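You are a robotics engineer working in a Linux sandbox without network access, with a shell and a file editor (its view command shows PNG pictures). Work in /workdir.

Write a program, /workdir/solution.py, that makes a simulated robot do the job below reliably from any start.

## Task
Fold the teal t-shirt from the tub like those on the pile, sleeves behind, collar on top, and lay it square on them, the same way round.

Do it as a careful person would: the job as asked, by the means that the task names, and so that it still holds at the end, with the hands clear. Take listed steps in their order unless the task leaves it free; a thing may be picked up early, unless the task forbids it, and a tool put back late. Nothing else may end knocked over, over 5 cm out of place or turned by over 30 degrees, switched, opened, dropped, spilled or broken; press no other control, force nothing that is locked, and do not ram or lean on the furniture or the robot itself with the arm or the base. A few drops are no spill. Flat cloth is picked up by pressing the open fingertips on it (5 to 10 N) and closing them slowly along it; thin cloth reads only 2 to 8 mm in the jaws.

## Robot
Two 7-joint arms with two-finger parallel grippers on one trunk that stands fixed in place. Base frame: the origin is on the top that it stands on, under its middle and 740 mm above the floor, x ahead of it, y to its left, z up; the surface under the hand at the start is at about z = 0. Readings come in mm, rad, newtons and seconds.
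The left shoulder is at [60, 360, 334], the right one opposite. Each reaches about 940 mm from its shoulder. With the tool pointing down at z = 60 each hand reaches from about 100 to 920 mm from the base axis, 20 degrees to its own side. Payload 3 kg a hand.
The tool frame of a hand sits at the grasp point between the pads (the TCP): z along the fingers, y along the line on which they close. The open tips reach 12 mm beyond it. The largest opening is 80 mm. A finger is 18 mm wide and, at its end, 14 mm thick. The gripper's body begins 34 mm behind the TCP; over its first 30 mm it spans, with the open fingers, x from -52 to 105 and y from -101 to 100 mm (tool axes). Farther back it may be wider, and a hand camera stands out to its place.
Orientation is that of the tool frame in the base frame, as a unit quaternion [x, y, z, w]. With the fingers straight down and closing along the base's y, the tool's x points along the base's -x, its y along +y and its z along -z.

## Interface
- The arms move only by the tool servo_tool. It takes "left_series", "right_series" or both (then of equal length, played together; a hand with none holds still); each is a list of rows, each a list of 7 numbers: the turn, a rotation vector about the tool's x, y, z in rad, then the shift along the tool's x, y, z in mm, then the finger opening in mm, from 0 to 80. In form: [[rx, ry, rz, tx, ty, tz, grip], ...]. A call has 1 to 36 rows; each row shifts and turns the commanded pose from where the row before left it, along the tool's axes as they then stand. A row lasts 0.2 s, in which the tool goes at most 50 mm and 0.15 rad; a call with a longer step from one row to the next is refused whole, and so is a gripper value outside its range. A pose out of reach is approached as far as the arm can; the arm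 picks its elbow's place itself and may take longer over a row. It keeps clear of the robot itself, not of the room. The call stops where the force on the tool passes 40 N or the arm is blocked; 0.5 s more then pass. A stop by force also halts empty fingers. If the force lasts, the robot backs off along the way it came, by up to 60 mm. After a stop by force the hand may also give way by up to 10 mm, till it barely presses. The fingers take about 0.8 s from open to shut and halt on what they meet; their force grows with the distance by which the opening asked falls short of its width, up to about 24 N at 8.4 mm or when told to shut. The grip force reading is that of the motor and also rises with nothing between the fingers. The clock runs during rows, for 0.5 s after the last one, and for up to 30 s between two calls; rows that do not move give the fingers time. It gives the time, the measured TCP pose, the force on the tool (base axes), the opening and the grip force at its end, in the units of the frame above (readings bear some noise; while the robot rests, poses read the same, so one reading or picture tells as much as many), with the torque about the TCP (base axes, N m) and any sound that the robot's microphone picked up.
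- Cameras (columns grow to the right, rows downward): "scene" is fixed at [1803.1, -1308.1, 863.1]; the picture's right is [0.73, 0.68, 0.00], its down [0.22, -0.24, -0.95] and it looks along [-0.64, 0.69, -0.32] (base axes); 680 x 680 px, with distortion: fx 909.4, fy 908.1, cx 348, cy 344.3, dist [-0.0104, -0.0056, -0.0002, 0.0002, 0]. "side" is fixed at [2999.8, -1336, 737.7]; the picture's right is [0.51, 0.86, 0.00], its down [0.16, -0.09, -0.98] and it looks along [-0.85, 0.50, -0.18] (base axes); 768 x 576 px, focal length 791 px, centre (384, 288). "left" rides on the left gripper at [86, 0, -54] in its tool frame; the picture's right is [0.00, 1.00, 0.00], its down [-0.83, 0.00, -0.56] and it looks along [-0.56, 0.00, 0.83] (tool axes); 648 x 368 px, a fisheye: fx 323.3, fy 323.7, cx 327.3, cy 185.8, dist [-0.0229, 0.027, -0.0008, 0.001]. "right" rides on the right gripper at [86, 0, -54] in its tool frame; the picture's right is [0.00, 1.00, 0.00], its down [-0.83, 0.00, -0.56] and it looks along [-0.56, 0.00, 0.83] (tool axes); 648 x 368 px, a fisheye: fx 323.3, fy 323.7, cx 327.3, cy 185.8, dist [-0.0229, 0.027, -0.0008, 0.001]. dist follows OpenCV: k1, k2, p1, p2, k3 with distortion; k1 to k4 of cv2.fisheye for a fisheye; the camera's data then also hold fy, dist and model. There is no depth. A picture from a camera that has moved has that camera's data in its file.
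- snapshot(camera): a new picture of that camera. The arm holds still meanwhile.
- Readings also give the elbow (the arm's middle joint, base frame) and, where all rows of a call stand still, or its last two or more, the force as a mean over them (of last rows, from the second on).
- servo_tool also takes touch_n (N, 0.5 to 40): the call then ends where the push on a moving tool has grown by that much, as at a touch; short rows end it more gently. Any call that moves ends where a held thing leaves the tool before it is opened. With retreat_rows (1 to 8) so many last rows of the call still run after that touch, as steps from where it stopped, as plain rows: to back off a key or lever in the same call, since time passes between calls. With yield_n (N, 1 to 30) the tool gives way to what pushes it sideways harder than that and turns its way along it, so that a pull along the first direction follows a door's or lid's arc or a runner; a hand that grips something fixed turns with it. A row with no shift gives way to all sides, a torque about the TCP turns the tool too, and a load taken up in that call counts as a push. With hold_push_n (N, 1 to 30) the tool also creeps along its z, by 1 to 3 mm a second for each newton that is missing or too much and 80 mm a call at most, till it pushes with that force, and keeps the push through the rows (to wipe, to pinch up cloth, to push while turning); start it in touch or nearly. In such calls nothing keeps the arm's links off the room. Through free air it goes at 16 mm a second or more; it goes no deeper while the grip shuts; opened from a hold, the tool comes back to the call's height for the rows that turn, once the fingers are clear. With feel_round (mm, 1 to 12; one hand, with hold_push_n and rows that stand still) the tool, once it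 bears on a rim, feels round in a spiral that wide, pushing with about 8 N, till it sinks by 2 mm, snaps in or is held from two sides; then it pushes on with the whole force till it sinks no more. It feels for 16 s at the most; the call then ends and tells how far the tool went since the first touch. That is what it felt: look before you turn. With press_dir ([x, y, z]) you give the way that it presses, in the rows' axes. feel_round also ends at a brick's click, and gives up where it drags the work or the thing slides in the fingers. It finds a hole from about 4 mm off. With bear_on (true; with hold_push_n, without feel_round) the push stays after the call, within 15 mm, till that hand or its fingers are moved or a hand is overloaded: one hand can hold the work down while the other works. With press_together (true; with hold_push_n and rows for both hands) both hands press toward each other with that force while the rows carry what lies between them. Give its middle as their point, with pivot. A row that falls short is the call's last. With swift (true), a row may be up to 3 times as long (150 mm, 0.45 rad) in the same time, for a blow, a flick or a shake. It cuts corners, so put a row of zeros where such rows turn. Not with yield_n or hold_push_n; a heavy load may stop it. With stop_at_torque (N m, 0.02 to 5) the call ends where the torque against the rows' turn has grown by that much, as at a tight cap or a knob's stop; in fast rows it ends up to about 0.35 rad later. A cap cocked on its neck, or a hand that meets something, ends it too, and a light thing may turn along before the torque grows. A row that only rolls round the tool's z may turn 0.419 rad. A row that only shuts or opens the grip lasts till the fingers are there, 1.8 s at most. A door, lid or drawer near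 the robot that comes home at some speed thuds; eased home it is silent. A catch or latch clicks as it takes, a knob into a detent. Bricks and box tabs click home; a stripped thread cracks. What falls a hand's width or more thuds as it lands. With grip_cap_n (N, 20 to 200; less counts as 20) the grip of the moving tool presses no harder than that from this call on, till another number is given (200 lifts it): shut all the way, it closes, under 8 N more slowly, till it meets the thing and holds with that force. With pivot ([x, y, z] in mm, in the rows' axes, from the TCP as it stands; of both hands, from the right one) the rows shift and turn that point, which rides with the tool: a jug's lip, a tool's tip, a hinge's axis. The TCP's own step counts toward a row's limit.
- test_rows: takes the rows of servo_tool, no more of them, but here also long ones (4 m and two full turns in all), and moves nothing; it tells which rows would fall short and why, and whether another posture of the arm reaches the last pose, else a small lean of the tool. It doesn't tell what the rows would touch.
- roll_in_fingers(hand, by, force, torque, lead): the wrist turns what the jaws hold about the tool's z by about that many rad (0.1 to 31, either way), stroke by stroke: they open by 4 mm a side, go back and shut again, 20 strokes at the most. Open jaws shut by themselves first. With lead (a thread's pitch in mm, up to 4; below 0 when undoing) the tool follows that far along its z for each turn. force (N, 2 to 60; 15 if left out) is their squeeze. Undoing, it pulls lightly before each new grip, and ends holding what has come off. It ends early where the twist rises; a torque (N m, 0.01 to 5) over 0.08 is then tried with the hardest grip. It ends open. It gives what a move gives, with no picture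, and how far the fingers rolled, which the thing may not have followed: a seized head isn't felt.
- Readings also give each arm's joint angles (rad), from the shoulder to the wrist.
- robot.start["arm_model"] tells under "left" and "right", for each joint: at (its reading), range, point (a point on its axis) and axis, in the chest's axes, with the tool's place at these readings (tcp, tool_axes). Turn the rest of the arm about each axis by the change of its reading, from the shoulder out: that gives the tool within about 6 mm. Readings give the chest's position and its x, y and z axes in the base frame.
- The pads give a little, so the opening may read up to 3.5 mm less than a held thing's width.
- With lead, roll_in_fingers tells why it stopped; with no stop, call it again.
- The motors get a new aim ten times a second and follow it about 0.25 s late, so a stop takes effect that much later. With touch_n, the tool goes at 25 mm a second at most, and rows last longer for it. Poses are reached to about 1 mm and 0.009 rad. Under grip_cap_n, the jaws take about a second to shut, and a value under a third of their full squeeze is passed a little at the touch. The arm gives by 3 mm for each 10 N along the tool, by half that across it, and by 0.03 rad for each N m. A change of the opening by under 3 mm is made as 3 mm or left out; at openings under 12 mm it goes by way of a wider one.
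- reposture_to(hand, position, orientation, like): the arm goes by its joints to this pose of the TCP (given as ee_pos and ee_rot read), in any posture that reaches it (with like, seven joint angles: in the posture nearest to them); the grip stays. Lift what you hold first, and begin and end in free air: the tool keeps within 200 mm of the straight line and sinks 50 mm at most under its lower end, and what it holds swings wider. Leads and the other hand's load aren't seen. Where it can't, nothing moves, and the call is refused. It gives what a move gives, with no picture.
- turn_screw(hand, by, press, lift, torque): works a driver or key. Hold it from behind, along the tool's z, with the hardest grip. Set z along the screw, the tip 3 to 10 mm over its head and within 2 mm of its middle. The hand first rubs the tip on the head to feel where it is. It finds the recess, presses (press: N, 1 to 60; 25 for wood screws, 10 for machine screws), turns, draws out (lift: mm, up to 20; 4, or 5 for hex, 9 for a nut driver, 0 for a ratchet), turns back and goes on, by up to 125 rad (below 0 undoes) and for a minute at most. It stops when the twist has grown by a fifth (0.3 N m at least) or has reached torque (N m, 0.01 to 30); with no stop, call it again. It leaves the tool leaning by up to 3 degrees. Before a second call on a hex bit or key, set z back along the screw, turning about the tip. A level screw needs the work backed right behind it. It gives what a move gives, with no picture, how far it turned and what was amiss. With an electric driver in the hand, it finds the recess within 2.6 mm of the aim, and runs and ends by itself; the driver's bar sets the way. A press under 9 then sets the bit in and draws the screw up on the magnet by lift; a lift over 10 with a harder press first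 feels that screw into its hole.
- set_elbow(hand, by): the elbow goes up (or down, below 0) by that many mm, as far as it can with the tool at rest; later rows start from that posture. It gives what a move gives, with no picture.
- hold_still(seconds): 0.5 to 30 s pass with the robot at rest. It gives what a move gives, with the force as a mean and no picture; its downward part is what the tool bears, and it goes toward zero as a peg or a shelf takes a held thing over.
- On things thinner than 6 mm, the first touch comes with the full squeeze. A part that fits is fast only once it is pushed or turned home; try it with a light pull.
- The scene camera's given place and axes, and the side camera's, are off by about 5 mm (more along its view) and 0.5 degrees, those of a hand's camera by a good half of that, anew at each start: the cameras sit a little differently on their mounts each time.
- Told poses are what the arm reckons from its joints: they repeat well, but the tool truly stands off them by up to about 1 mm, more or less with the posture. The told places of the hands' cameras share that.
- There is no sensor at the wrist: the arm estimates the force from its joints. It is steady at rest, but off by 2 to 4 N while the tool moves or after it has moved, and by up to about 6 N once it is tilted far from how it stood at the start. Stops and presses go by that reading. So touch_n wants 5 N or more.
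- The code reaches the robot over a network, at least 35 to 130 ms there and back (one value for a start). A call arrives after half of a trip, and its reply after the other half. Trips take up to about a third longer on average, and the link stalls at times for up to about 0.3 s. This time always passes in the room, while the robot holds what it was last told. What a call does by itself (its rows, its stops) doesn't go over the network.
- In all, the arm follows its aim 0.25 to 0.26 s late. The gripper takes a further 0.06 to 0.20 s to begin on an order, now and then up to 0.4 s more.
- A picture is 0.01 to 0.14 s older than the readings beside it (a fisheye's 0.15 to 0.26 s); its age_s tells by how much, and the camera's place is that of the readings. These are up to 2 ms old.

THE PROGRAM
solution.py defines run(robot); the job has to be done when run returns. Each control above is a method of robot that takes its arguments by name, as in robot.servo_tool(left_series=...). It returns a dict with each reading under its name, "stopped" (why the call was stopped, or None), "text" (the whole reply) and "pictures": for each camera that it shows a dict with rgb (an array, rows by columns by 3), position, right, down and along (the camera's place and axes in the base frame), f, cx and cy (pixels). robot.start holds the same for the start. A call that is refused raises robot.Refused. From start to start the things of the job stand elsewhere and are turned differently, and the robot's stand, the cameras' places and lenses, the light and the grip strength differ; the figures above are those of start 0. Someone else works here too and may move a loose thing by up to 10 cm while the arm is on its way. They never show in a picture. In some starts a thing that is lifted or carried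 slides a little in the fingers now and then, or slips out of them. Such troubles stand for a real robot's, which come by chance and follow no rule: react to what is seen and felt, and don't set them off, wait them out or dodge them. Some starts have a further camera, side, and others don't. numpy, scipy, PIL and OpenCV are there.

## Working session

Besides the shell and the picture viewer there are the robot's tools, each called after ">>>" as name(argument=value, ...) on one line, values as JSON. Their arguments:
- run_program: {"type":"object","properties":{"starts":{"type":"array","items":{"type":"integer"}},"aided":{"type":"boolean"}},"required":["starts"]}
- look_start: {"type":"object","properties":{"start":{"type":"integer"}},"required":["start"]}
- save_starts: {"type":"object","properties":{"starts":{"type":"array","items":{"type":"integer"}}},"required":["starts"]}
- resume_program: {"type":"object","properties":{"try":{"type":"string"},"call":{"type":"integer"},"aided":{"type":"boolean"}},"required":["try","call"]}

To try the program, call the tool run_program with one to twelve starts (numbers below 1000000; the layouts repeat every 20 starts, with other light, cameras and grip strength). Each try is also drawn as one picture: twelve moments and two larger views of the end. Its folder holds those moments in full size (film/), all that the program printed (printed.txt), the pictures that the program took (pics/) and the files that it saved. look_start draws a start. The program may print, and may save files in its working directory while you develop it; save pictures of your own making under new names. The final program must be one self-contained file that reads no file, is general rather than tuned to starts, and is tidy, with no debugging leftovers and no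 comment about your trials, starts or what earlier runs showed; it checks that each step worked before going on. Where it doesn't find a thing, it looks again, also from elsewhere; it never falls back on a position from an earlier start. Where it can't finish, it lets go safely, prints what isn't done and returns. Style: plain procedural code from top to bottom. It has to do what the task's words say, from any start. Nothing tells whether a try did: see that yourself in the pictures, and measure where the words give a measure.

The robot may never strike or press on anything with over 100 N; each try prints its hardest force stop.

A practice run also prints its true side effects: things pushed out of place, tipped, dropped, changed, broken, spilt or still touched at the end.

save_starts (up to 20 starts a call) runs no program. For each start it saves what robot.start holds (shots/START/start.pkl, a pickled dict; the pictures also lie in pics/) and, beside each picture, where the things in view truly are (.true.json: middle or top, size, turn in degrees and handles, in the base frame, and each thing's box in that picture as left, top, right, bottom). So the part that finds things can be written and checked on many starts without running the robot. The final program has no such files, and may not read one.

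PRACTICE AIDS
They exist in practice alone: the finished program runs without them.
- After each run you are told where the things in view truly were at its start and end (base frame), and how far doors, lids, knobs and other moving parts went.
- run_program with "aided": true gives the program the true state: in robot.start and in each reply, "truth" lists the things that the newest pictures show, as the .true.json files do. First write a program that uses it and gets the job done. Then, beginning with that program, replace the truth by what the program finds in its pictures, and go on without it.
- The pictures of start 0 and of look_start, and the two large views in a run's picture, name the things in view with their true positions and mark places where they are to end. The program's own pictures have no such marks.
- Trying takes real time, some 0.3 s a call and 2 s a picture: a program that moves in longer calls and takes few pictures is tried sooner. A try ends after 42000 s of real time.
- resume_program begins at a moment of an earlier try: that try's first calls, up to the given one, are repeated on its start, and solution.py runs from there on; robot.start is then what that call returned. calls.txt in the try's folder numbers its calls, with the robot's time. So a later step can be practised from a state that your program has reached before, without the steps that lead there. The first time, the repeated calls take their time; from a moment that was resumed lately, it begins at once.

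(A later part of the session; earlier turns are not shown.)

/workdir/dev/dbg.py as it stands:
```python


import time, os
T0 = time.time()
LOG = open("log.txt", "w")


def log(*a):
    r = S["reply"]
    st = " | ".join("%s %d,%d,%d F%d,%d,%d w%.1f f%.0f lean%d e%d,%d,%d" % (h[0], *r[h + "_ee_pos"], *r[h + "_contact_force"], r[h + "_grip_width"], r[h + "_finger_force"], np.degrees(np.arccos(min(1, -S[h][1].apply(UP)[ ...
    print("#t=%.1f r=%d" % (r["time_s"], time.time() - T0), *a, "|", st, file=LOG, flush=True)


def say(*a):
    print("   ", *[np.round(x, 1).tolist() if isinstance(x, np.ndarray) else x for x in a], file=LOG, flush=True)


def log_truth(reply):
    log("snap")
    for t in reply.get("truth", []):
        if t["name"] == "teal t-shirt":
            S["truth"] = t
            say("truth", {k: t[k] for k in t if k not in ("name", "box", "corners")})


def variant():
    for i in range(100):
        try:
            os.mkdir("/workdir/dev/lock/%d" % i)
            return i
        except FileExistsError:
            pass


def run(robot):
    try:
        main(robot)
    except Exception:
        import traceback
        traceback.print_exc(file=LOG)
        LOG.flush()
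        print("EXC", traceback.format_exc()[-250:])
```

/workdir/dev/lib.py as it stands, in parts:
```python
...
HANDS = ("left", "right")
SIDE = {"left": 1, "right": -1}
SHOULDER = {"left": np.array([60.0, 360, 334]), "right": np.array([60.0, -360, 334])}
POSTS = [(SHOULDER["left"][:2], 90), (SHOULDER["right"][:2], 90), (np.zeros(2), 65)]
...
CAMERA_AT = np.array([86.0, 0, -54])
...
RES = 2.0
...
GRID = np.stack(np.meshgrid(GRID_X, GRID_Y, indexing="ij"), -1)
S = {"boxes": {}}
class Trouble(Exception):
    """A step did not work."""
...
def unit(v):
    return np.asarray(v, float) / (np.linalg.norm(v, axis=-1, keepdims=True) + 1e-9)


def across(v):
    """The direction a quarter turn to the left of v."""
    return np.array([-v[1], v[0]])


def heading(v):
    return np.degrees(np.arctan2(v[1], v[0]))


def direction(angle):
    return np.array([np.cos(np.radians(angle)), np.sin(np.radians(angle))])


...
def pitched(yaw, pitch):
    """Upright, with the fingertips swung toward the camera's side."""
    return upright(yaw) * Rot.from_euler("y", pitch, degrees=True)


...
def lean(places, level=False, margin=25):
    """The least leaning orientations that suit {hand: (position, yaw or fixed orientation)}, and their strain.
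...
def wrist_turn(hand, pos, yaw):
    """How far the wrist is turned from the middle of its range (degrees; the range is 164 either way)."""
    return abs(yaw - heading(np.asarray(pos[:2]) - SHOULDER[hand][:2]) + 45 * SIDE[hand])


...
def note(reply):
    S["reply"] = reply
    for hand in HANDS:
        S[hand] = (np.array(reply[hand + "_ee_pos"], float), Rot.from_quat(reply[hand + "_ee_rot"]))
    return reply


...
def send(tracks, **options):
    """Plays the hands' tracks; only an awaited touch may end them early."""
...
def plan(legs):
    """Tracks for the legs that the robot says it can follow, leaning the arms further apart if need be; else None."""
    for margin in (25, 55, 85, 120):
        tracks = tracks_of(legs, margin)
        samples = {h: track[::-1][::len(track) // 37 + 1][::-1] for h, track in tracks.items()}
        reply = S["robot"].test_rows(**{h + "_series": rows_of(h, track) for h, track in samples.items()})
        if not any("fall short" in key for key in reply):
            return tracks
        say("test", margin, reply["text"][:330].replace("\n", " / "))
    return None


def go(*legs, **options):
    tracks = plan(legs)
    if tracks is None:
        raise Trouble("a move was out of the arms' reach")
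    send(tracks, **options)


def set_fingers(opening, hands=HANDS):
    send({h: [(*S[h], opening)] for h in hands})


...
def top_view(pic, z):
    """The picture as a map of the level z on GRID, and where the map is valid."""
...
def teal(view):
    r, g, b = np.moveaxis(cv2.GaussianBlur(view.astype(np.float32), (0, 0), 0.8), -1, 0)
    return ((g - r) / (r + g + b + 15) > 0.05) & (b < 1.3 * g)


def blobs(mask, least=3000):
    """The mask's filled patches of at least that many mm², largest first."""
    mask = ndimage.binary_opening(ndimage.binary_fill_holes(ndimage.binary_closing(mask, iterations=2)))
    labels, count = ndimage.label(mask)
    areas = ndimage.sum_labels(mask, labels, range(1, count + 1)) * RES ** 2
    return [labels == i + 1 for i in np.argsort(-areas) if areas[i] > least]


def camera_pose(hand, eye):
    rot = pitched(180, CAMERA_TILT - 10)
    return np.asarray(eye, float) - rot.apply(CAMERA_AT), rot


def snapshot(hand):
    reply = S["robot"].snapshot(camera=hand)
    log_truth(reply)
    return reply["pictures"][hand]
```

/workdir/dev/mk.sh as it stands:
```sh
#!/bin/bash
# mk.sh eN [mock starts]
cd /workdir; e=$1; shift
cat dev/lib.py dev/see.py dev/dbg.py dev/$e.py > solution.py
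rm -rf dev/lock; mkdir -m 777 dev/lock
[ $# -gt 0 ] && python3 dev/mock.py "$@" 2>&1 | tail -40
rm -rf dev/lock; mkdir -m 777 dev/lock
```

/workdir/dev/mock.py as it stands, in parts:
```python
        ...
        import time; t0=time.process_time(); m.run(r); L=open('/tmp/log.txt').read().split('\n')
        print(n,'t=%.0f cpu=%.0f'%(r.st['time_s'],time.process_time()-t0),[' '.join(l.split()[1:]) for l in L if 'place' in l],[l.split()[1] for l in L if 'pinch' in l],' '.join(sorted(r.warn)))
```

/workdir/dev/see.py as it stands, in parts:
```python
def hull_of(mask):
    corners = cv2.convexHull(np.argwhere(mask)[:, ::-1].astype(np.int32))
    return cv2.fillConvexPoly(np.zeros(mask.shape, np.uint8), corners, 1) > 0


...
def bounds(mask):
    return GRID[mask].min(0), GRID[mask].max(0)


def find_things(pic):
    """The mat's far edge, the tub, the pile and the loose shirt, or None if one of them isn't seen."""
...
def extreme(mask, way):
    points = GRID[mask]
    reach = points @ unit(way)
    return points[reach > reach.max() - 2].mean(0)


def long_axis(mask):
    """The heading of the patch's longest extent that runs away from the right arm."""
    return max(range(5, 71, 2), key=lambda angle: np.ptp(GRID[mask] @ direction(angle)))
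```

```bash
cd /workdir && sed -i 's|\[::len(track) // 37 + 1\]|[::(len(track) + 35) // 36]|' dev/lib.py && cat > dev/e10.py <<'E'


HALF_OUTLINE = [(0, 162), (262, 164), (250, 205), (330, 238), (385, 150), (412, 70), (430, 46), (419, 25), (417, 0)]
OUTLINE = np.array(HALF_OUTLINE + [(u, -v) for u, v in HALF_OUTLINE[-2::-1]], float)
FLING = [(150, 440), (209, 454), (241, 439), (96, 435), (30, 404), (111, 464), (247, 414), (300, 410), (244, 402), (169, 278), (108, 144), (54, 95), (0, 45)]
TUB_HEIGHT, OPENING = 72, 40
V = {}


def local(points, frame):
    origin, a = frame
    return np.stack([(points - origin) @ a, (points - origin) @ -across(a)], -1)


def world(u, v, frame):
    origin, a = frame
    return origin + u * a - v * across(a)


def line_heading(left, right):
    return (heading(np.asarray(left[:2]) - right[:2]) + 90) % 360 - 90


def pair(centre, z, half, phi=90, step=47):
    return {h: ([*(np.asarray(centre) + SIDE[h] * half * direction(phi)), z], phi - 90 - 90 * SIDE[h]) for h in HANDS} | {"step": step}


def held():
    """Centre, half span and heading of the line from the right hand to the left."""
    left, right = (S[h][0][:2] for h in HANDS)
    return (left + right) / 2, np.linalg.norm(left - right) / 2, line_heading(left, right)


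def rise():
    legs = [{h: ([*S[h][0][:2], max(S[h][0][2], 130)],) for h in HANDS}] if min(S[h][0][2] for h in HANDS) < 125 else []
    centre, half, phi = held()
    if abs(phi - 90) > 45:
        legs += [pair(centre, 260, 230, 45 + phi / 2), pair([430, centre[1] / 2], 330, 280)]
    return legs


def look_from(eye, hand="right", park=True):
    other = HANDS[hand == "left"]
    leg = {hand: (*camera_pose(hand, eye), 80)}
    go(*(rise() + [leg | {other: ([380, 480 * SIDE[other], 420], -90 * SIDE[other], 80)}] if park else [leg]), {"rows": 2})
    return snapshot(hand)


def shirt_in(pic, z=4.0):
    view, valid = top_view(pic, z)
    low, high, _ = S["boxes"]["pile"]
    cloth = teal(view) & valid
    shirts = blobs(cloth & ~((GRID > low - 22) & (GRID < high + 8)).all(-1) & (GRID[..., 0] < S["edge"] + 40), 12000)
    if not shirts:
        raise Trouble("the shirt isn't in view")
    S["print"] = (shirts[0] & ~cloth).sum() * RES ** 2
    return shirts[0]


def look(height=700, z=4.0):
    return shirt_in(look_from([S["centre"][0], min(S["centre"][1], 100), height]), z)


def print_of(pic, z, pile):
    view = top_view(pic, z)[0].astype(float)
    mark = ndimage.binary_erosion(hull_of(pile), iterations=8) & (view[..., 0] > 1.6 * view[..., 1])
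    return GRID[mark].mean(0) if mark.any() else GRID[pile].mean(0)


def pile_in(pic, z):
    view, valid = top_view(pic, z)
    return min(blobs(teal(view) & valid, 15000), key=lambda patch: np.linalg.norm(GRID[patch].mean(0) - S["pile"][0]))


def measure_pile(pic, top):
    patch = pile_in(pic, top - 8)
    centre, size, angle = cv2.minAreaRect(GRID[patch].astype(np.float32))
    a = max((direction(angle + k) for k in (0, 90, 180, 270)), key=lambda d: d @ (print_of(pic, top, patch) - centre))
    S["pile"] = (np.array(centre), a)
    S["size"] = np.ptp(local(GRID[patch], S["pile"]), axis=0) + 1
    S["boxes"]["pile"] = (*bounds(patch), top)
    say("pile", S["pile"][0], round(heading(a), 1), S["size"], "top", round(top, 1))


def look_at_pile(height=560):
    return look_from([*(S["pile"][0] + [20, 0]), height])


def survey():
    for eye in ([480, 90, 700], [430, 180, 700], [530, -120, 700]):
        pic = look_from(eye)
        things = find_things(pic)
        if things:
            break
    else:
        raise Trouble("the shirt, the tub, the mat and the pile weren't all found")
    S["edge"], tub, pile, _ = things
    low, high = bounds(tub)
    S["boxes"]["tub"] = (low - [0, 10], high, TUB_HEIGHT)
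    S["pile"] = (GRID[hull_of(pile)].mean(0), None)
    above = look_at_pile()
    gaps = [print_of(pic, z, pile_in(pic, z)) - print_of(above, z, pile_in(above, z)) for z in (20.0, 60.0)]
    measure_pile(above, float(np.clip(20 + 40 * gaps[0][1] / (gaps[0][1] - gaps[1][1] + 1e-6), 20, 120)))
    say("edge", S["edge"], "tub", low, high)
    S["centre"] = np.array([S["edge"] - 190, (low[1] + S["boxes"]["pile"][1][1]) / 2])
    return shirt_in(pic)


def clearance(points):
    """How far the points are inside the free part of the table (mm)."""
    gaps = [S["edge"] + 20 - points[..., 0]] + [np.linalg.norm(points - post, axis=-1) - radius for post, radius in POSTS]
    gaps += [np.maximum(low - points, points - high).max(-1) for low, high, _ in S["boxes"].values()]
    return np.min(gaps, 0)


def place(poses, footprint, ahead):
    """Where a lay should end and which way it should run, given the hands' poses and the cloth's outline from that end."""
    ends = GRID[(abs(GRID[..., 1] - S["centre"][1]) < 130) & (GRID[..., 0] < S["edge"] + 20) & (GRID % 10 == 0).all(-1)]
    rim = np.concatenate([np.linspace(a, b, int(np.linalg.norm(b - a) / 50) + 1, endpoint=False) for a, b in zip(footprint, np.roll(footprint, -1, 0))])
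    best = (np.inf,)
    for turn in range(-30, 31, 5):
        way, left = direction(ahead + turn), direction(90 + turn)
        cost = 0.02 * turn ** 2 + 0.04 * np.maximum(35 - clearance(ends[:, None] - rim[:, :1] * way + rim[:, 1:] * left).min(1), 0) ** 2
        for hand, short, aside, z in poses:
            at = ends - short * way + aside * left
            span = np.hypot(np.linalg.norm(at - SHOULDER[hand][:2], axis=1) - 88, z - 127)
            cost += 0.003 * (np.maximum(290 - span, 0) ** 2 + np.maximum(span - 660, 0) ** 2)
            cost += 0.005 * np.maximum(250 - np.linalg.norm(at - SHOULDER[HANDS[hand == "left"]][:2], axis=1), 0) ** 2
        cost += 0.0005 * (ends[:, 0] - S["edge"]) ** 2 * (ahead == 0)
        best = min(best, (cost.min(), tuple(ends[cost.argmin()]), turn))
    say("place", round(best[0]), np.array(best[1]), best[2])
    return np.array(best[1]), direction(ahead + best[2]), 90 + best[2]


def spot(mask, wish, closing):
    """The place nearest to the wished one at which both open fingers rest on the cloth."""
    depth = cv2.distanceTransform(mask.astype(np.uint8), cv2.DIST_L2, 5) * RES
    points = GRID[mask]
    points = points[np.argsort(np.linalg.norm(points - wish, axis=1))[:1500]]
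    under = [ndimage.map_coordinates(depth, ((points + way * closing * (OPENING / 2 + 1) - GRID[0, 0]) / RES).T, order=1) for way in (1, -1)]
    return points[np.argmin(np.linalg.norm(points - wish, axis=1) + 4 * np.maximum(6 - np.minimum(*under), 0))]


def holding(*hands):
    return all(1 < S["reply"][h + "_grip_width"] < 22 for h in hands or HANDS)


def pinch(spots, *approach, opening=OPENING, floor=0):
    say("pinch", *[x for h, (xy, yaw) in spots.items() for x in (h, np.array(xy), round(yaw))])
    above, near, on = ({h: ([*xy, floor + z], yaw, opening) for h, (xy, yaw) in spots.items()} for z in (120, 46, 18))
    go(*approach, above, near | {"level": True}, on | {"level": True, "rows": 2})
    send({h: [(*S[h], grip) for grip in [opening] * 4 + [0]] for h in spots}, hold_push_n=7, grip_cap_n=20)
    if holding(*spots):
        return True
    set_fingers(opening, spots)
    go({h: (S[h][0] + [0, 0, 115],) for h in spots})
    return False


def pinch_pair(left, right, **options):
    phi, centre, half = line_heading(left, right), (left + right) / 2, np.linalg.norm(left - right) / 2
    approach = pair(centre, 260, 230, 45 + phi / 2) if abs(phi - 90) > 45 else pair(centre, 280, max(half, 140), phi)
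    return pinch({"left": (left, phi - 180), "right": (right, phi)}, approach, **options)


def tip_grasp(hand, tip, outward, inset):
    """The cost, place and yaw of the best pinch that sweeps a tip's cloth outward against the other finger."""
    idle = {h: S[h] for h in HANDS if h != hand}
    choices = []
    for swing in (-36, -24, -12, 0, 12):
        xy = tip - inset * direction(outward + swing)
        for yaw in outward + swing + np.arange(-450, 451, 180):
            if wrist_turn(hand, xy, yaw) < 145 and abs(yaw + 70 * SIDE[hand]) < 170:
                choices.append((0.2 * abs(swing) + 0.03 * abs(yaw + 90 * SIDE[hand]) + lean({hand: ([*xy, 15], yaw)} | idle, True)[1], tuple(xy), yaw))
    return min(choices)


def follow(end, way, path, half, phi, step=35):
    """Legs for both hands along (distance short of the end, height) points."""
    return [pair(end - way * short, z, half, phi, step) for short, z in path]


def carry(*legs, **options):
    go(*legs, **options)
    if not holding():
        raise Trouble("the shirt slipped out of the fingers")


def stretch(centre, z, half, most, phi):
    carry({h: (S[h][0] + [0, 0, 60],) for h in HANDS}, pair(centre, z, min(half, held()[1]), phi))
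    carry(pair(centre, z, most, phi, step=6), touch_n=5)
    say("half", round(held()[1]))
    return held()[1] - 4


def let_go(way, opening=26):
    set_fingers(opening)
    go({h: (S[h][0] + [*(way * 10), 30], S[h][1]) for h in HANDS}, {h: (S[h][0] + [*(way * 10), 110],) for h in HANDS})


def take_by_tips(mask):
    axis = long_axis(mask)
    outward = axis - 38
    near, far = extreme(mask, -direction(axis - 5)), extreme(mask, direction(outward))
    aside = np.minimum(near + min(np.linalg.norm(far - near), 240) * direction(-15), [S["edge"] - 10, np.inf])
    inset = 5
    for _ in range(5):
        hand, (cost, *grasp) = "right", tip_grasp("right", far, outward, inset)
        say("far", far, round(outward), round(cost))
        if cost > 28:
            go({"right": ([430, -250, 400], 90)})
            hand, (cost, *grasp) = "left", tip_grasp("left", far, outward, inset)
        if not pinch({hand: grasp}):
            inset += 5
        elif hand == "right":
            go({hand: (S[hand][0] + [0, 0, 45],)}, {hand: ([*aside, 80], pitched(90, -35))})
            break
        else:
            far, outward = aside - [0, 15], -30
            go({hand: (S[hand][0] + [0, 0, 45],)}, {hand: ([*aside, 80],)}, {hand: ([*far, 28],)})
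            set_fingers(44, [hand])
        mask = look()
        gap = np.linalg.norm(GRID - far, axis=-1)
        far = extreme(mask & (gap < gap[mask].min() + 50), direction(outward))
    else:
        raise Trouble("the far sleeve couldn't be pinched")
    for inset in (5, 10, 16):
        mask = shirt_in(look_from([near[0] + 20, near[1] + 80, 600], "left", park=False))
        tip = extreme(mask, -direction(axis - 25))
        say("near", near, tip)
        if pinch({"left": tip_grasp("left", tip, axis + 167, inset)[1:]}):
            return
    raise Trouble("the near sleeve couldn't be pinched")


def take_by_end(mask, outward, depth, width):
    """Pinches the two corners of the end that lies outward, within depth of it; width weighs how far out to the sides they lie."""
    for _ in range(3):
        reach = GRID @ outward
        end = mask & (reach > reach[mask].max() - depth)
        corners = [extreme(end, outward + width * SIDE[h] * across(outward) * np.sign(outward[0])) for h in HANDS]
        line = unit(corners[0] - corners[1])
        if np.linalg.norm(corners[0] - corners[1]) < 140:
            raise Trouble("the shirt's end lies bunched")
        if pinch_pair(*(spot(mask, corner - 10 * SIDE[h] * line, across(line)) for h, corner in zip(HANDS, corners))):
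            return
        mask = look()
    raise Trouble("the shirt's corners couldn't be pinched")


def lay_by_cuffs():
    poses = [(h, short, aside * SIDE[h], z) for h in HANDS for short, aside, z in ((320, 200, 330), (0, 200, 65), (220, 125, 15))]
    end, way, phi = place(poses, np.array([(-20, 215), (130, 190), (270, 150), (270, -150), (130, -190), (-20, -215)]), 180)
    half = stretch(end - 200 * way, 390, 160, 235, phi)
    carry(*follow(end, way, [(200 + swing, 390) for swing in (80, 80, -50, -80, -80, 50, 80, 80, -50, -80, -80)], half, phi, 140), swift=True)
    carry(*follow(end, way, [(320, 330), (60, 85), (0, 65)], half, phi, 40))
    set_fingers(44)
    return -way


def fling():
    poses = [(h, short, 145 * SIDE[h], z) for h in HANDS for short, z in ((300, 410), (30, 404), (0, 45))]
    poses += [(h, short, 85 * SIDE[h] * side, 15) for h in HANDS for short, side in ((0, 1), (365, -1))]
    end, way, phi = place(poses, OUTLINE - [20, 0], 0)
    half = stretch(end - 150 * way, 450, 120, 170, phi)
    carry(*follow(end, way, FLING[1:], half, phi, 149), swift=True)
    set_fingers(44)
    return way


def fit_shirt(mask, toward):
    small = cv2.copyMakeBorder(mask[::2, ::2].astype(np.float32) * 2 - 1, 85, 85, 85, 85, cv2.BORDER_CONSTANT, value=-1)
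    best = (-np.inf,)
    for angle in toward + np.arange(-24, 25, 2):
        a = direction(angle)
        shape = np.array([world(u - 215, v, (np.zeros(2), a)) for u, v in OUTLINE]) / (2 * RES) + 85
        stamp = cv2.fillPoly(np.zeros((171, 171), np.float32), [np.round(shape[:, ::-1] * 8).astype(np.int32)], 1, shift=3)
        _, score, _, (j, i) = cv2.minMaxLoc(cv2.matchTemplate(small, stamp, cv2.TM_CCORR))
        best = max(best, (score / stamp.sum(), tuple(GRID[2 * i, 2 * j] - 215 * a), tuple(a)))
    frame = (np.array(best[1]), np.array(best[2]))
    q = local(GRID[mask], frame)
    vs = np.arange(-120, 121, 4)
    top = np.array([q[abs(q[:, 1] - v) < 2.5, 0].max(initial=0) for v in vs])
    shifts = np.arange(-30, 31, 2)
    us, ws = np.array(HALF_OUTLINE[:2:-1]).T
    misfit = [np.polyfit(vs, top - np.interp(abs(vs - d), ws, us), 1, full=True)[1][0] for d in shifts]
    shift = shifts[np.argmin(misfit)]
    neck = world(top[abs(vs - shift) < 60].max(), shift, frame)
    band = q[q[:, 0] < q[:, 0].min() + 90]
    hem = world(np.percentile(q[abs(q[:, 1]) < 100, 0], 0.5) - 2, band[:, 1].mean(), frame)
    say("fit", round(best[0], 3), "neck", neck, "hem", hem, "len", round(np.linalg.norm(neck - hem)), "hemwidth", round(np.ptp(band[:, 1])), "misfit", round(np.sqrt(min(misfit) / len(vs)), 1), "print", S["print"])
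    return (hem, unit(neck - hem)), np.linalg.norm(neck - hem), best[0]


def outer(q, u, side):
    return (q[abs(q[:, 0] - u) < 8, 1] * side).max(initial=0)


def fold_under(mask, frame, length, side):
    q = local(GRID[mask], frame)
    u_hem = q[abs(q[:, 1] - side * V["w_hem"]) < 24, 0].min()
    far, near = world(u_hem + 18, side * V["w_hem"], frame), world(length - 44, side * V["w_sh"], frame)
    out = -side * across(frame[1])
    if not pinch_pair(*((far, near) if out[1] > 0 else (near, far))):
        raise Trouble("the fold line couldn't be pinched")
    centre, half, phi = held()
    high = 238 - V["w_sh"] + V["extra"]
    carry(*follow(centre, out, [(10, 35), (high - 22, high), (high - 16, high + 3)], half + 2, phi), {"rows": 2},
          *follow(centre, out, [(high - 22, high - 26), (15, 36), (0, 30)], half + 2, phi, 25))
    let_go(out)


def strip_frame(mask, frame):
    q = local(GRID[mask], frame)
    us = np.arange(30, 370, 10)
    edges = np.array([[-outer(q, u, -1), outer(q, u, 1)] for u in us])
    k, c = np.polyfit(us, edges.mean(1), 1)
    say("widths", np.ptp(edges, axis=1)[::4].round(), "off", round(c), round(c + 430 * k), "len", round(np.ptp(q[:, 0])))
    origin = world(0, c, frame)
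    frame = (origin, unit(world(100, c + 100 * k, frame) - origin))
    return frame, local(GRID[mask], frame)


def onto_pile(frame, q):
    (middle, way), top = S["pile"], S["boxes"]["pile"][2]
    hang = S["size"][0] - 8
    u = q[:, 0].max() - hang - 10
    if not pinch_pair(*sorted((world(u, side * V["lane"], frame) for side in (1, -1)), key=lambda p: -p[1]), opening=44):
        raise Trouble("the folded strip couldn't be pinched")
    centre, half, phi = held()
    half += 1
    phi_end = heading(way) + 90
    S["boxes"]["pile"] = (*S["boxes"]["pile"][:2], top + 10)
    for short in range(0, 180, 10):
        end = middle + way * (S["size"][0] / 2 - 15 - short)
        down = follow(end, way, [(15, top + 42), (0, top + 36)], half, phi_end, 40)
        cost = lean({h: down[-1][h] for h in HANDS})[1]
        over = follow(end, way, [(hang + 13, top + hang + 28)], half, phi_end, 47)
        tracks = cost < V["most"] and plan([pair(centre, top + hang + 28, half, phi), *over, {}, *down])
        if tracks:
            break
    else:
        raise Trouble("the pile is out of the left arm's reach")
    say("short", short, round(cost))
    send(tracks)
    let_go(way, 32)
    go(pair(middle + [-40, 100], 300, 140))
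    if short:
        look_at_pile(460)
        if pinch({"right": (end - 12 * way, phi_end)}, floor=top + 2):
            go({"right": (S["right"][0] + [0, 0, V["up"]],)}, {"right": (S["right"][0] + [*(way * (short + 4)), V["up"]],), "step": 20})
            set_fingers(32, ["right"])
            go({"right": (S["right"][0] + [0, 0, 110],)})


def main(robot):
    S.update(robot=robot, grip=dict(left=80, right=80))
    note(robot.start)
    v = variant()
    V.update(zip(("w_hem", "w_sh", "extra", "lane"), [(70, 80, 38, 53), (70, 80, 24, 53), (66, 77, 24, 47), (70, 80, 24, 60)][v % 4]))
    V.update(most=40 if v % 2 else 25, up=14 if v % 3 else 6)
    print("VARIANT", v, *V.values())
    S["stage"] = "heap"
    mask = survey()
    take_by_tips(mask)
    for again in (False, True):
        if again:
            take_by_end(mask, -outward, 200, 1.5)
        outward = lay_by_cuffs()
        S["stage"] = "flat"
        take_by_end(look(), outward, 130, 0.7)
        outward = fling()
        mask = look()
        frame, length, score = fit_shirt(mask, heading(-outward))
        if score > 0.7 and length > 395:
            break
    else:
        return
    for side in (1, -1):
        fold_under(mask, frame, length, side)
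        if side < 0:
            S["stage"] = "strip"
            measure_pile(look_at_pile(), S["boxes"]["pile"][2])
        mask = look(560 if side < 0 else 700, 8.0)
    onto_pile(*strip_frame(mask, frame))
    middle = S["pile"][0]
    look_at_pile(460)
    r = pitched(90, -20)
    go({"right": (np.array([*middle, 50]) - 330 * r.apply([-0.56, 0, 0.83]) - r.apply(CAMERA_AT), r)})
    snapshot("right")
E
sed -i "s/\[l.split()\[1\] for l in L if 'pinch' in l\]/[l.split()[-1] for l in L if 'far' in l],[l.strip() for l in L if 'short' in l]/" dev/mock.py
dev/mk.sh e10 0 1 2 3 4 5 6 7 8 9 10 11 12 13 14 15 16 17 18 19 | grep -v VARI
```

```text
0 t=138 cpu=7 ['0 [410.0, 20.0] 0', '2 [650.0, 10.0] 0'] ['96', '1'] ['short 0 8'] 
1 t=141 cpu=7 ['0 [410.0, 20.0] 0', '1 [670.0, 30.0] 0'] ['82', '1'] ['short 0 8'] 
2 t=136 cpu=7 ['8 [350.0, 200.0] -10', '6 [630.0, 170.0] 0'] ['89', '1'] ['short 0 3'] 
3 t=136 cpu=7 ['7 [350.0, -120.0] 10', '2 [610.0, -100.0] 5'] ['1'] ['short 100 31'] t=6 right q7
4 t=137 cpu=7 ['8 [350.0, 200.0] -10', '6 [630.0, 170.0] 0'] ['186', '1'] ['short 0 2'] 
5 t=139 cpu=7 ['24 [290.0, 150.0] -25', '8 [520.0, 70.0] 0'] ['85', '1'] ['short 0 2'] 
6 t=136 cpu=7 ['0 [410.0, -70.0] 0', '2 [650.0, -80.0] 0'] ['8'] ['short 90 20'] 
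7 t=121 cpu=7 ['0 [410.0, 20.0] 0', '1 [660.0, 30.0] 0'] ['0'] ['short 0 7'] 
8 t=138 cpu=7 ['8 [350.0, 200.0] -10', '6 [630.0, 170.0] 0'] ['228', '3'] ['short 0 2'] 
9 t=122 cpu=7 ['0 [410.0, 20.0] 0', '1 [670.0, 30.0] 0'] ['1'] ['short 0 8'] 
10 t=121 cpu=7 ['0 [410.0, 20.0] 0', '1 [660.0, 30.0] 0'] ['0'] ['short 0 9'] 
11 t=123 cpu=6 ['24 [330.0, -60.0] 0', '2 [560.0, -50.0] 5'] ['0'] ['short 0 12'] 
12 t=138 cpu=4 ['1 [410.0, 120.0] -5', '1 [670.0, 130.0] 0'] ['79', '1'] ['short 0 3'] t=41 ARMS -10
13 t=121 cpu=6 ['0 [410.0, 20.0] 0', '2 [650.0, 10.0] 0'] ['0'] ['short 0 8'] 
14 t=121 cpu=4 ['5 [360.0, 70.0] -5', '1 [610.0, 80.0] 0'] ['1'] ['short 0 4'] 
15 t=121 cpu=4 ['0 [410.0, 20.0] 0', '1 [660.0, 30.0] 0'] ['5'] ['short 0 7'] 
16 t=142 cpu=4 ['43 [240.0, 220.0] -30', '41 [480.0, 100.0] 0'] ['75', '1'] ['short 0 1'] t=34 left wrist 200 t=34 left wrist 210 t=34 left wrist 220 t=40 ARMS -10
17 t=135 cpu=5 ['8 [350.0, 180.0] -10', '7 [620.0, 170.0] 0'] ['118', '2'] ['short 0 2'] 
18 t=122 cpu=5 ['0 [410.0, 20.0] 0', '1 [660.0, 30.0] 0'] ['6'] ['short 0 9'] 
19 t=136 cpu=5 ['8 [350.0, 200.0] -10', '6 [630.0, 170.0] 0'] ['52', '1'] ['short 0 1'] 
```

```bash
cd /workdir && sed -i 's/look_from(\[near\[0\] + 20, near\[1\] + 80, 600\]/look_from([max(near[0] + 20, 410), near[1] + 80, 600]/' dev/e10.py && dev/mk.sh e10 16 5 | grep -v VARI
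```

```text
16 t=142 cpu=7 ['43 [240.0, 220.0] -30', '41 [480.0, 100.0] 0'] ['75', '1'] ['short 0 1'] t=34 left wrist 220 t=40 ARMS -10 t=40 ARMS -20
5 t=139 cpu=7 ['24 [290.0, 150.0] -25', '8 [520.0, 70.0] 0'] ['85', '1'] ['short 0 2'] 
```

>>> run_program(starts=[120,103,123,106,111,116,105,102,104,112,107,117], aided=true)

```text
start 120: the program ran to its end; ended at 168 s after 94 calls; force stops 0; side effects: none; picture: runs/016_start120/film.png
truly, at the start (base frame, mm): teal t-shirt middle [587.0, 171.0, 31.0], its own corners (two of the hem, then the upper outer ends) [[577.0, 204.0, 8.0], [569.0, 178.0, 1.0], [499.0, 116.0, 1.0], [688.0, 195.0, 2.0]], the middle of its top edge [603.0, 127.0, 2.0], 21% lying open; white washing tub middle [533.0, 404.0, 35.0], turned 89.0 degrees; folded teal t-shirt middle [534.0, -325.0, 31.0], turned 91.0 degrees; folded teal t-shirt middle [535.0, -328.0, 10.0], turned 89.0 degrees
truly, at the end (base frame, mm): teal t-shirt middle [544.0, -326.0, 54.0], its own corners (two of the hem, then the upper outer ends) [[459.0, -382.0, 50.0], [448.0, -304.0, 50.0], [490.0, -369.0, 49.0], [485.0, -290.0, 59.0]], the middle of its top edge [430.0, -313.0, 43.0], 28% lying open; folded teal t-shirt middle [534.0, -325.0, 31.0], turned 91.0 degrees; folded teal t-shirt middle [535.0, -328.0, 10.0], turned 89.0 degrees; white linen tray middle [435.0, -390.0, -170.0], turned 90.0 degrees; white washing tub middle [533.0, 404.0, 35.0], turned 89.0 degrees
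VARIANT 4 70 80 38 53 25 14

start 103: the program ran to its end; ended at 62 s after 31 calls; force stops 1, the hardest at 58 N; side effects: wash tub is still touched; picture: runs/016_start103/film.png
truly, at the start (base frame, mm): teal t-shirt middle [477.0, -22.0, 31.0], its own corners (two of the hem, then the upper outer ends) [[461.0, 8.0, 8.0], [458.0, -19.0, 1.0], [400.0, -92.0, 1.0], [572.0, 19.0, 2.0]], the middle of its top edge [501.0, -63.0, 2.0], 22% lying open; white washing tub middle [482.0, 256.0, 35.0], turned 89.0 degrees; folded teal t-shirt middle [484.0, -475.0, 31.0], turned 91.0 degrees; folded teal t-shirt middle [485.0, -478.0, 10.0], turned 89.0 degrees
truly, at the end (base frame, mm): teal t-shirt middle [409.0, -53.0, 6.0], its own corners (two of the hem, then the upper outer ends) [[624.0, -158.0, 2.0], [559.0, 125.0, 3.0], [316.0, 146.0, 1.0], [366.0, -316.0, 2.0]], the middle of its top edge [434.0, -76.0, 4.0], 69% lying open; white washing tub middle [482.0, 256.0, 35.0], turned 89.0 degrees; caddy grid middle [465.0, 133.0, -169.0], turned 90.0 degrees; caddy divider middle [462.0, -42.0, -147.0], turned 90.0 degrees; caddy grid middle [465.0, 55.0, -169.0], turned 90.0 degrees; caddy divider middle [462.0, -2.0, -147.0], turned 90.0 degrees; white spares tray middle [475.0, -160.0, -179.0], turned 90.0 degrees; cream drip tray middle [430.0, 50.0, -174.0], turned 90.0 degrees; cutlery caddy middle [480.0, 320.0, -145.0], turned 90.0 degrees; fill valve body middle [470.0, -310.0, -142.0], turned 90.0 degrees; folded teal t-shirt middle [484.0, -475.0, 31.0], turned 91.0 degrees; teaspoon cup middle [370.0, 320.0, -142.0], turned 90.0 degrees; folded teal t-shirt middle [485.0, -478.0, 10.0], turned 89.0 degrees; arm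 nut middle [488.0, 60.0, -323.0], turned 90.0 degrees; coarse filter middle [395.0, 102.0, -309.0], turned 90.0 degrees; flood float middle [425.0, 220.0, -321.0], turned 90.0 degrees
VARIANT 10 66 77 24 47 25 14
EXC ", line 175, in send
    raise Trouble(reply["stopped"] or short[0])
<run_path>.Trouble: stopped in row 18 (left hand): the force on the tool passed its limit at 58 N (the readings are from after the stop); the commanded pose is now the measured one

start 123: the program ran to its end; ended at 51 s after 25 calls; force stops 1, the hardest at 49 N; side effects: child tee is still touched; picture: runs/016_start123/film.png
truly, at the start (base frame, mm): teal t-shirt middle [477.0, -22.0, 31.0], its own corners (two of the hem, then the upper outer ends) [[461.0, 8.0, 8.0], [458.0, -19.0, 1.0], [400.0, -92.0, 1.0], [572.0, 19.0, 2.0]], the middle of its top edge [501.0, -63.0, 2.0], 22% lying open; folded teal t-shirt middle [484.0, -475.0, 31.0], turned 91.0 degrees; folded teal t-shirt middle [485.0, -478.0, 10.0], turned 89.0 degrees; white washing tub middle [482.0, 256.0, 35.0], turned 89.0 degrees
truly, at the end (base frame, mm): teal t-shirt middle [437.0, -57.0, 27.0], its own corners (two of the hem, then the upper outer ends) [[631.0, -172.0, 3.0], [585.0, 119.0, 2.0], [378.0, 138.0, 71.0], [395.0, -325.0, 56.0]], the middle of its top edge [449.0, -82.0, 2.0], 59% lying open; folded teal t-shirt middle [484.0, -475.0, 31.0], turned 91.0 degrees; white washing tub middle [482.0, 256.0, 35.0], turned 89.0 degrees; folded teal t-shirt middle [485.0, -478.0, 10.0], turned 89.0 degrees; fill valve body middle [470.0, -310.0, -142.0], turned 90.0 degrees; caddy grid middle [465.0, 133.0, -169.0], turned 90.0 degrees; caddy grid middle [465.0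, 55.0, -169.0], turned 90.0 degrees; cream drip tray middle [430.0, 50.0, -174.0], turned 90.0 degrees; teaspoon cup middle [370.0, 320.0, -142.0], turned 90.0 degrees; new diaphragm middle [475.0, -160.0, -172.0], turned 90.0 degrees; white spares tray middle [475.0, -160.0, -179.0], turned 90.0 degrees; cutlery caddy middle [480.0, 320.0, -145.0], turned 90.0 degrees; white linen tray middle [385.0, -540.0, -170.0], turned 90.0 degrees; motor capacitor middle [415.0, -353.0, -301.0], turned 90.0 degrees; coarse filter middle [395.0, 102.0, -309.0], turned 90.0 degrees; rubber buffer middle [420.0, -240.0, -321.0], turned 90.0 degrees
VARIANT 7 70 80 24 60 40 14
EXC ", line 175, in send
    raise Trouble(reply["stopped"] or short[0])
<run_path>.Trouble: stopped in row 17 (left hand): the force on the tool passed its limit at 49 N (the readings are from after the stop); the commanded pose is now the measured one

start 106: the program ran to its end; ended at 157 s after 82 calls; force stops 1, the hardest at 49 N; side effects: child tee is still touched; picture: runs/016_start106/film.png
truly, at the start (base frame, mm): teal t-shirt middle [566.0, 47.0, 31.0], its own corners (two of the hem, then the upper outer ends) [[544.0, 73.0, 8.0], [547.0, 46.0, 1.0], [506.0, -38.0, 1.0], [650.0, 107.0, 2.0]], the middle of its top edge [598.0, 11.0, 2.0], 21% lying open; white washing tub middle [529.0, 312.0, 35.0], turned 90.0 degrees; folded teal t-shirt middle [527.0, -419.0, 31.0], turned 91.0 degrees; folded teal t-shirt middle [528.0, -423.0, 10.0], turned 89.0 degrees
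truly, at the end (base frame, mm): teal t-shirt middle [456.0, -435.0, 42.0], its own corners (two of the hem, then the upper outer ends) [[428.0, -557.0, 2.0], [364.0, -389.0, 4.0], [403.0, -458.0, 33.0], [402.0, -501.0, 8.0]], the middle of its top edge [361.0, -406.0, 3.0], 29% lying open; folded teal t-shirt middle [527.0, -419.0, 31.0], turned 91.0 degrees; folded teal t-shirt middle [528.0, -423.0, 10.0], turned 89.0 degrees; white linen tray middle [435.0, -490.0, -170.0], turned 90.0 degrees; fill valve body middle [520.0, -260.0, -142.0], turned 90.0 degrees; red tray middle [360.0, -190.0, -172.0], turned 90.0 degrees; impeller middle [525.0, -420.0, -322.0], turned 90.0 degrees; motor capacitor middle [465.0, -303.0, -301.0], turned 90.0 degrees; new diaphragm middle [525.0, -110.0, -172.0], turned 90.0 degrees; spring seal middle [538.0, -488.0, -324.0], turned 90.0 degrees; white spares tray middle [525.0, -110.0, -179.0], turned 90.0 degrees; guide ring middle [445.0, -465.0, -321.0], turned 90.0 degrees; seal seat middle [538.0, -540.0, -325.0], turned 90.0 degrees; thumb nut middle [538.0, -285.0, -324.0], turned 90.0 degrees; heater tube middle [460.0, -570.0, -317.0], turned 90.0 degrees; green seal tray middle [420.0, -500.0, -329.0], turned 90.0 degrees
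VARIANT 0 70 80 38 53 25 6
EXC , line 175, in send
    raise Trouble(reply["stopped"] or short[0])
<run_path>.Trouble: stopped in row 16 (right hand): the force on the tool passed its limit at 49 N (the readings are from after the stop); the commanded pose is now the measured one

start 111: the program ran to its end; ended at 48 s after 25 calls; force stops 1, the hardest at 50 N; side effects: child tee is still touched; picture: runs/016_start111/film.png
truly, at the start (base frame, mm): teal t-shirt middle [479.0, 24.0, 31.0], its own corners (two of the hem, then the upper outer ends) [[473.0, 58.0, 8.0], [462.0, 33.0, 1.0], [386.0, -21.0, 1.0], [582.0, 36.0, 2.0]], the middle of its top edge [490.0, -22.0, 2.0], 21% lying open; white washing tub middle [431.0, 308.0, 35.0], turned 89.0 degrees; folded teal t-shirt middle [434.0, -425.0, 31.0], turned 91.0 degrees
truly, at the end (base frame, mm): teal t-shirt middle [415.0, -12.0, 22.0], its own corners (two of the hem, then the upper outer ends) [[609.0, -145.0, 2.0], [583.0, 160.0, 5.0], [370.0, 192.0, 53.0], [342.0, -277.0, 54.0]], the middle of its top edge [413.0, -38.0, 2.0], 63% lying open; white washing tub middle [431.0, 308.0, 35.0], turned 89.0 degrees; folded teal t-shirt middle [434.0, -425.0, 31.0], turned 91.0 degrees; folded teal t-shirt middle [435.0, -428.0, 10.0], turned 89.0 degrees; cutlery caddy middle [430.0, 370.0, -145.0], turned 90.0 degrees; green housing tray middle [320.0, -215.0, -327.0], turned 90.0 degrees; impeller middle [425.0, -420.0, -322.0], turned 90.0 degrees; blue filter tray middle [320.0, 70.0, -329.0], turned 90.0 degrees; grey towel dish middle [13.0, 311.0, -155.0], turned 127.0 degrees
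VARIANT 2 66 77 24 47 25 14
EXC ", line 175, in send
    raise Trouble(reply["stopped"] or short[0])
<run_path>.Trouble: stopped in row 17 (left hand): the force on the tool passed its limit at 50 N (the readings are from after the stop); the commanded pose is now the measured one

start 116: the program ran to its end; ended at 157 s after 81 calls; force stops 0; side effects: none; picture: runs/016_start116/film.png
truly, at the start (base frame, mm): teal t-shirt middle [405.0, 307.0, 31.0], its own corners (two of the hem, then the upper outer ends) [[387.0, 336.0, 8.0], [386.0, 309.0, 1.0], [332.0, 233.0, 1.0], [497.0, 353.0, 2.0]], the middle of its top edge [431.0, 267.0, 2.0], 21% lying open; white washing tub middle [390.0, 560.0, 35.0], turned 90.0 degrees; folded teal t-shirt middle [384.0, -175.0, 31.0], turned 91.0 degrees; folded teal t-shirt middle [385.0, -178.0, 10.0], turned 89.0 degrees
truly, at the end (base frame, mm): teal t-shirt middle [352.0, 105.0, 7.0], its own corners (two of the hem, then the upper outer ends) [[528.0, -26.0, 2.0], [505.0, 261.0, 1.0], [281.0, 269.0, 1.0], [291.0, -59.0, 1.0]], the middle of its top edge [175.0, 107.0, 2.0], 75% lying open; white washing tub middle [390.0, 560.0, 35.0], turned 90.0 degrees
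VARIANT 1 70 80 24 53 40 14

start 105: the program ran to its end; ended at 160 s after 83 calls; force stops 0; side effects: none; picture: runs/016_start105/film.png
truly, at the start (base frame, mm): teal t-shirt middle [466.0, 244.0, 31.0], its own corners (two of the hem, then the upper outer ends) [[469.0, 278.0, 8.0], [452.0, 257.0, 1.0], [364.0, 226.0, 1.0], [569.0, 227.0, 2.0]], the middle of its top edge [464.0, 196.0, 2.0], 21% lying open; white washing tub middle [443.0, 503.0, 35.0], turned 90.0 degrees; folded teal t-shirt middle [434.0, -225.0, 31.0], turned 91.0 degrees; folded teal t-shirt middle [435.0, -228.0, 10.0], turned 89.0 degrees
truly, at the end (base frame, mm): teal t-shirt middle [441.0, -231.0, 55.0], its own corners (two of the hem, then the upper outer ends) [[356.0, -290.0, 60.0], [341.0, -188.0, 49.0], [385.0, -259.0, 49.0], [375.0, -208.0, 61.0]], the middle of its top edge [339.0, -234.0, 43.0], 27% lying open; folded teal t-shirt middle [434.0, -225.0, 31.0], turned 91.0 degrees; folded teal t-shirt middle [435.0, -228.0, 10.0], turned 89.0 degrees; white washing tub middle [443.0, 503.0, 35.0], turned 90.0 degrees; white linen tray middle [335.0, -290.0, -170.0], turned 90.0 degrees
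VARIANT 11 70 80 24 60 40 14

start 102: the program ran to its end; ended at 183 s after 97 calls; force stops 0; side effects: none; picture: runs/016_start102/film.png
truly, at the start (base frame, mm): teal t-shirt middle [480.0, 277.0, 31.0], its own corners (two of the hem, then the upper outer ends) [[468.0, 309.0, 8.0], [461.0, 283.0, 1.0], [395.0, 217.0, 1.0], [579.0, 306.0, 2.0]], the middle of its top edge [498.0, 233.0, 2.0], 21% lying open; white washing tub middle [490.0, 560.0, 35.0], turned 90.0 degrees; folded teal t-shirt middle [484.0, -175.0, 31.0], turned 91.0 degrees; folded teal t-shirt middle [485.0, -178.0, 10.0], turned 89.0 degrees
truly, at the end (base frame, mm): teal t-shirt middle [489.0, -179.0, 56.0], its own corners (two of the hem, then the upper outer ends) [[404.0, -204.0, 52.0], [380.0, -111.0, 49.0], [467.0, -232.0, 52.0], [415.0, -145.0, 58.0]], the middle of its top edge [385.0, -167.0, 46.0], 26% lying open; folded teal t-shirt middle [484.0, -175.0, 31.0], turned 91.0 degrees; folded teal t-shirt middle [485.0, -178.0, 10.0], turned 89.0 degrees; white linen tray middle [385.0, -240.0, -170.0], turned 90.0 degrees; white washing tub middle [490.0, 560.0, 35.0], turned 90.0 degrees
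VARIANT 3 70 80 24 60 40 6

start 104: the program ran to its end; ended at 182 s after 94 calls; force stops 0; side effects: none; picture: runs/016_start104/film.png
truly, at the start (base frame, mm): teal t-shirt middle [514.0, 305.0, 30.0], its own corners (two of the hem, then the upper outer ends) [[498.0, 335.0, 8.0], [495.0, 309.0, 1.0], [436.0, 235.0, 1.0], [609.0, 345.0, 2.0]], the middle of its top edge [537.0, 264.0, 2.0], 21% lying open; white washing tub middle [490.0, 560.0, 35.0], turned 90.0 degrees; folded teal t-shirt middle [484.0, -175.0, 31.0], turned 91.0 degrees; folded teal t-shirt middle [485.0, -178.0, 10.0], turned 89.0 degrees
truly, at the end (base frame, mm): teal t-shirt middle [494.0, -173.0, 55.0], its own corners (two of the hem, then the upper outer ends) [[402.0, -224.0, 52.0], [398.0, -109.0, 51.0], [437.0, -199.0, 48.0], [436.0, -150.0, 60.0]], the middle of its top edge [388.0, -164.0, 43.0], 27% lying open; folded teal t-shirt middle [484.0, -175.0, 31.0], turned 91.0 degrees; folded teal t-shirt middle [485.0, -178.0, 10.0], turned 89.0 degrees; white linen tray middle [385.0, -240.0, -170.0], turned 90.0 degrees; white washing tub middle [490.0, 560.0, 35.0], turned 90.0 degrees
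VARIANT 8 70 80 38 53 25 14

start 112: the program ran to its end; ended at 177 s after 94 calls; force stops 0; side effects: none; picture: runs/016_start112/film.png
truly, at the start (base frame, mm): teal t-shirt middle [493.0, 238.0, 31.0], its own corners (two of the hem, then the upper outer ends) [[472.0, 265.0, 8.0], [474.0, 238.0, 1.0], [428.0, 156.0, 1.0], [580.0, 293.0, 2.0]], the middle of its top edge [523.0, 201.0, 2.0], 22% lying open; white washing tub middle [552.0, 503.0, 35.0], turned 89.0 degrees; folded teal t-shirt middle [534.0, -225.0, 31.0], turned 91.0 degrees; folded teal t-shirt middle [535.0, -228.0, 10.0], turned 89.0 degrees; caddy handle middle [420.0, 300.0, -146.0], turned 90.0 degrees
truly, at the end (base frame, mm): teal t-shirt middle [538.0, -225.0, 53.0], its own corners (two of the hem, then the upper outer ends) [[445.0, -282.0, 47.0], [453.0, -192.0, 49.0], [482.0, -257.0, 47.0], [477.0, -206.0, 58.0]], the middle of its top edge [427.0, -216.0, 43.0], 29% lying open; folded teal t-shirt middle [534.0, -225.0, 31.0], turned 91.0 degrees; folded teal t-shirt middle [535.0, -228.0, 10.0], turned 89.0 degrees; white linen tray middle [435.0, -290.0, -170.0], turned 90.0 degrees; white washing tub middle [552.0, 503.0, 35.0], turned 89.0 degrees
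VARIANT 9 70 80 24 53 40 6

start 107: the program ran to its end; ended at 155 s after 83 calls; force stops 0; side effects: none; picture: runs/016_start107/film.png
truly, at the start (base frame, mm): teal t-shirt middle [498.0, 132.0, 31.0], its own corners (two of the hem, then the upper outer ends) [[491.0, 166.0, 8.0], [481.0, 141.0, 1.0], [405.0, 86.0, 1.0], [601.0, 146.0, 2.0]], the middle of its top edge [510.0, 86.0, 2.0], 21% lying open; white washing tub middle [547.0, 417.0, 35.0], turned 90.0 degrees; folded teal t-shirt middle [534.0, -325.0, 31.0], turned 91.0 degrees; folded teal t-shirt middle [535.0, -328.0, 10.0], turned 89.0 degrees; cutlery caddy middle [530.0, 470.0, -145.0], turned 90.0 degrees; teaspoon cup middle [420.0, 470.0, -142.0], turned 90.0 degrees
truly, at the end (base frame, mm): teal t-shirt middle [548.0, -319.0, 57.0], its own corners (two of the hem, then the upper outer ends) [[465.0, -354.0, 52.0], [460.0, -285.0, 47.0], [495.0, -348.0, 57.0], [482.0, -312.0, 55.0]], the middle of its top edge [439.0, -297.0, 43.0], 27% lying open; folded teal t-shirt middle [534.0, -325.0, 31.0], turned 91.0 degrees; folded teal t-shirt middle [535.0, -328.0, 10.0], turned 89.0 degrees; white linen tray middle [435.0, -390.0, -170.0], turned 90.0 degrees; white washing tub middle [547.0, 417.0, 35.0], turned 90.0 degrees
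VARIANT 6 66 77 24 47 25 6

start 117: the program ran to its end; ended at 170 s after 94 calls; force stops 0; side effects: none; picture: runs/016_start117/film.png
truly, at the start (base frame, mm): teal t-shirt middle [520.0, 306.0, 31.0], its own corners (two of the hem, then the upper outer ends) [[513.0, 340.0, 8.0], [503.0, 315.0, 1.0], [427.0, 260.0, 1.0], [623.0, 320.0, 2.0]], the middle of its top edge [532.0, 260.0, 2.0], 21% lying open; white washing tub middle [504.0, 546.0, 35.0], turned 88.0 degrees; folded teal t-shirt middle [484.0, -175.0, 31.0], turned 91.0 degrees; folded teal t-shirt middle [485.0, -178.0, 10.0], turned 89.0 degrees
truly, at the end (base frame, mm): teal t-shirt middle [492.0, -175.0, 55.0], its own corners (two of the hem, then the upper outer ends) [[402.0, -215.0, 57.0], [387.0, -106.0, 47.0], [447.0, -200.0, 48.0], [430.0, -152.0, 59.0]], the middle of its top edge [381.0, -168.0, 43.0], 28% lying open; folded teal t-shirt middle [484.0, -175.0, 31.0], turned 91.0 degrees; folded teal t-shirt middle [485.0, -178.0, 10.0], turned 89.0 degrees; white washing tub middle [504.0, 546.0, 35.0], turned 88.0 degrees; white linen tray middle [385.0, -240.0, -170.0], turned 90.0 degrees
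VARIANT 5 70 80 24 53 40 14
```

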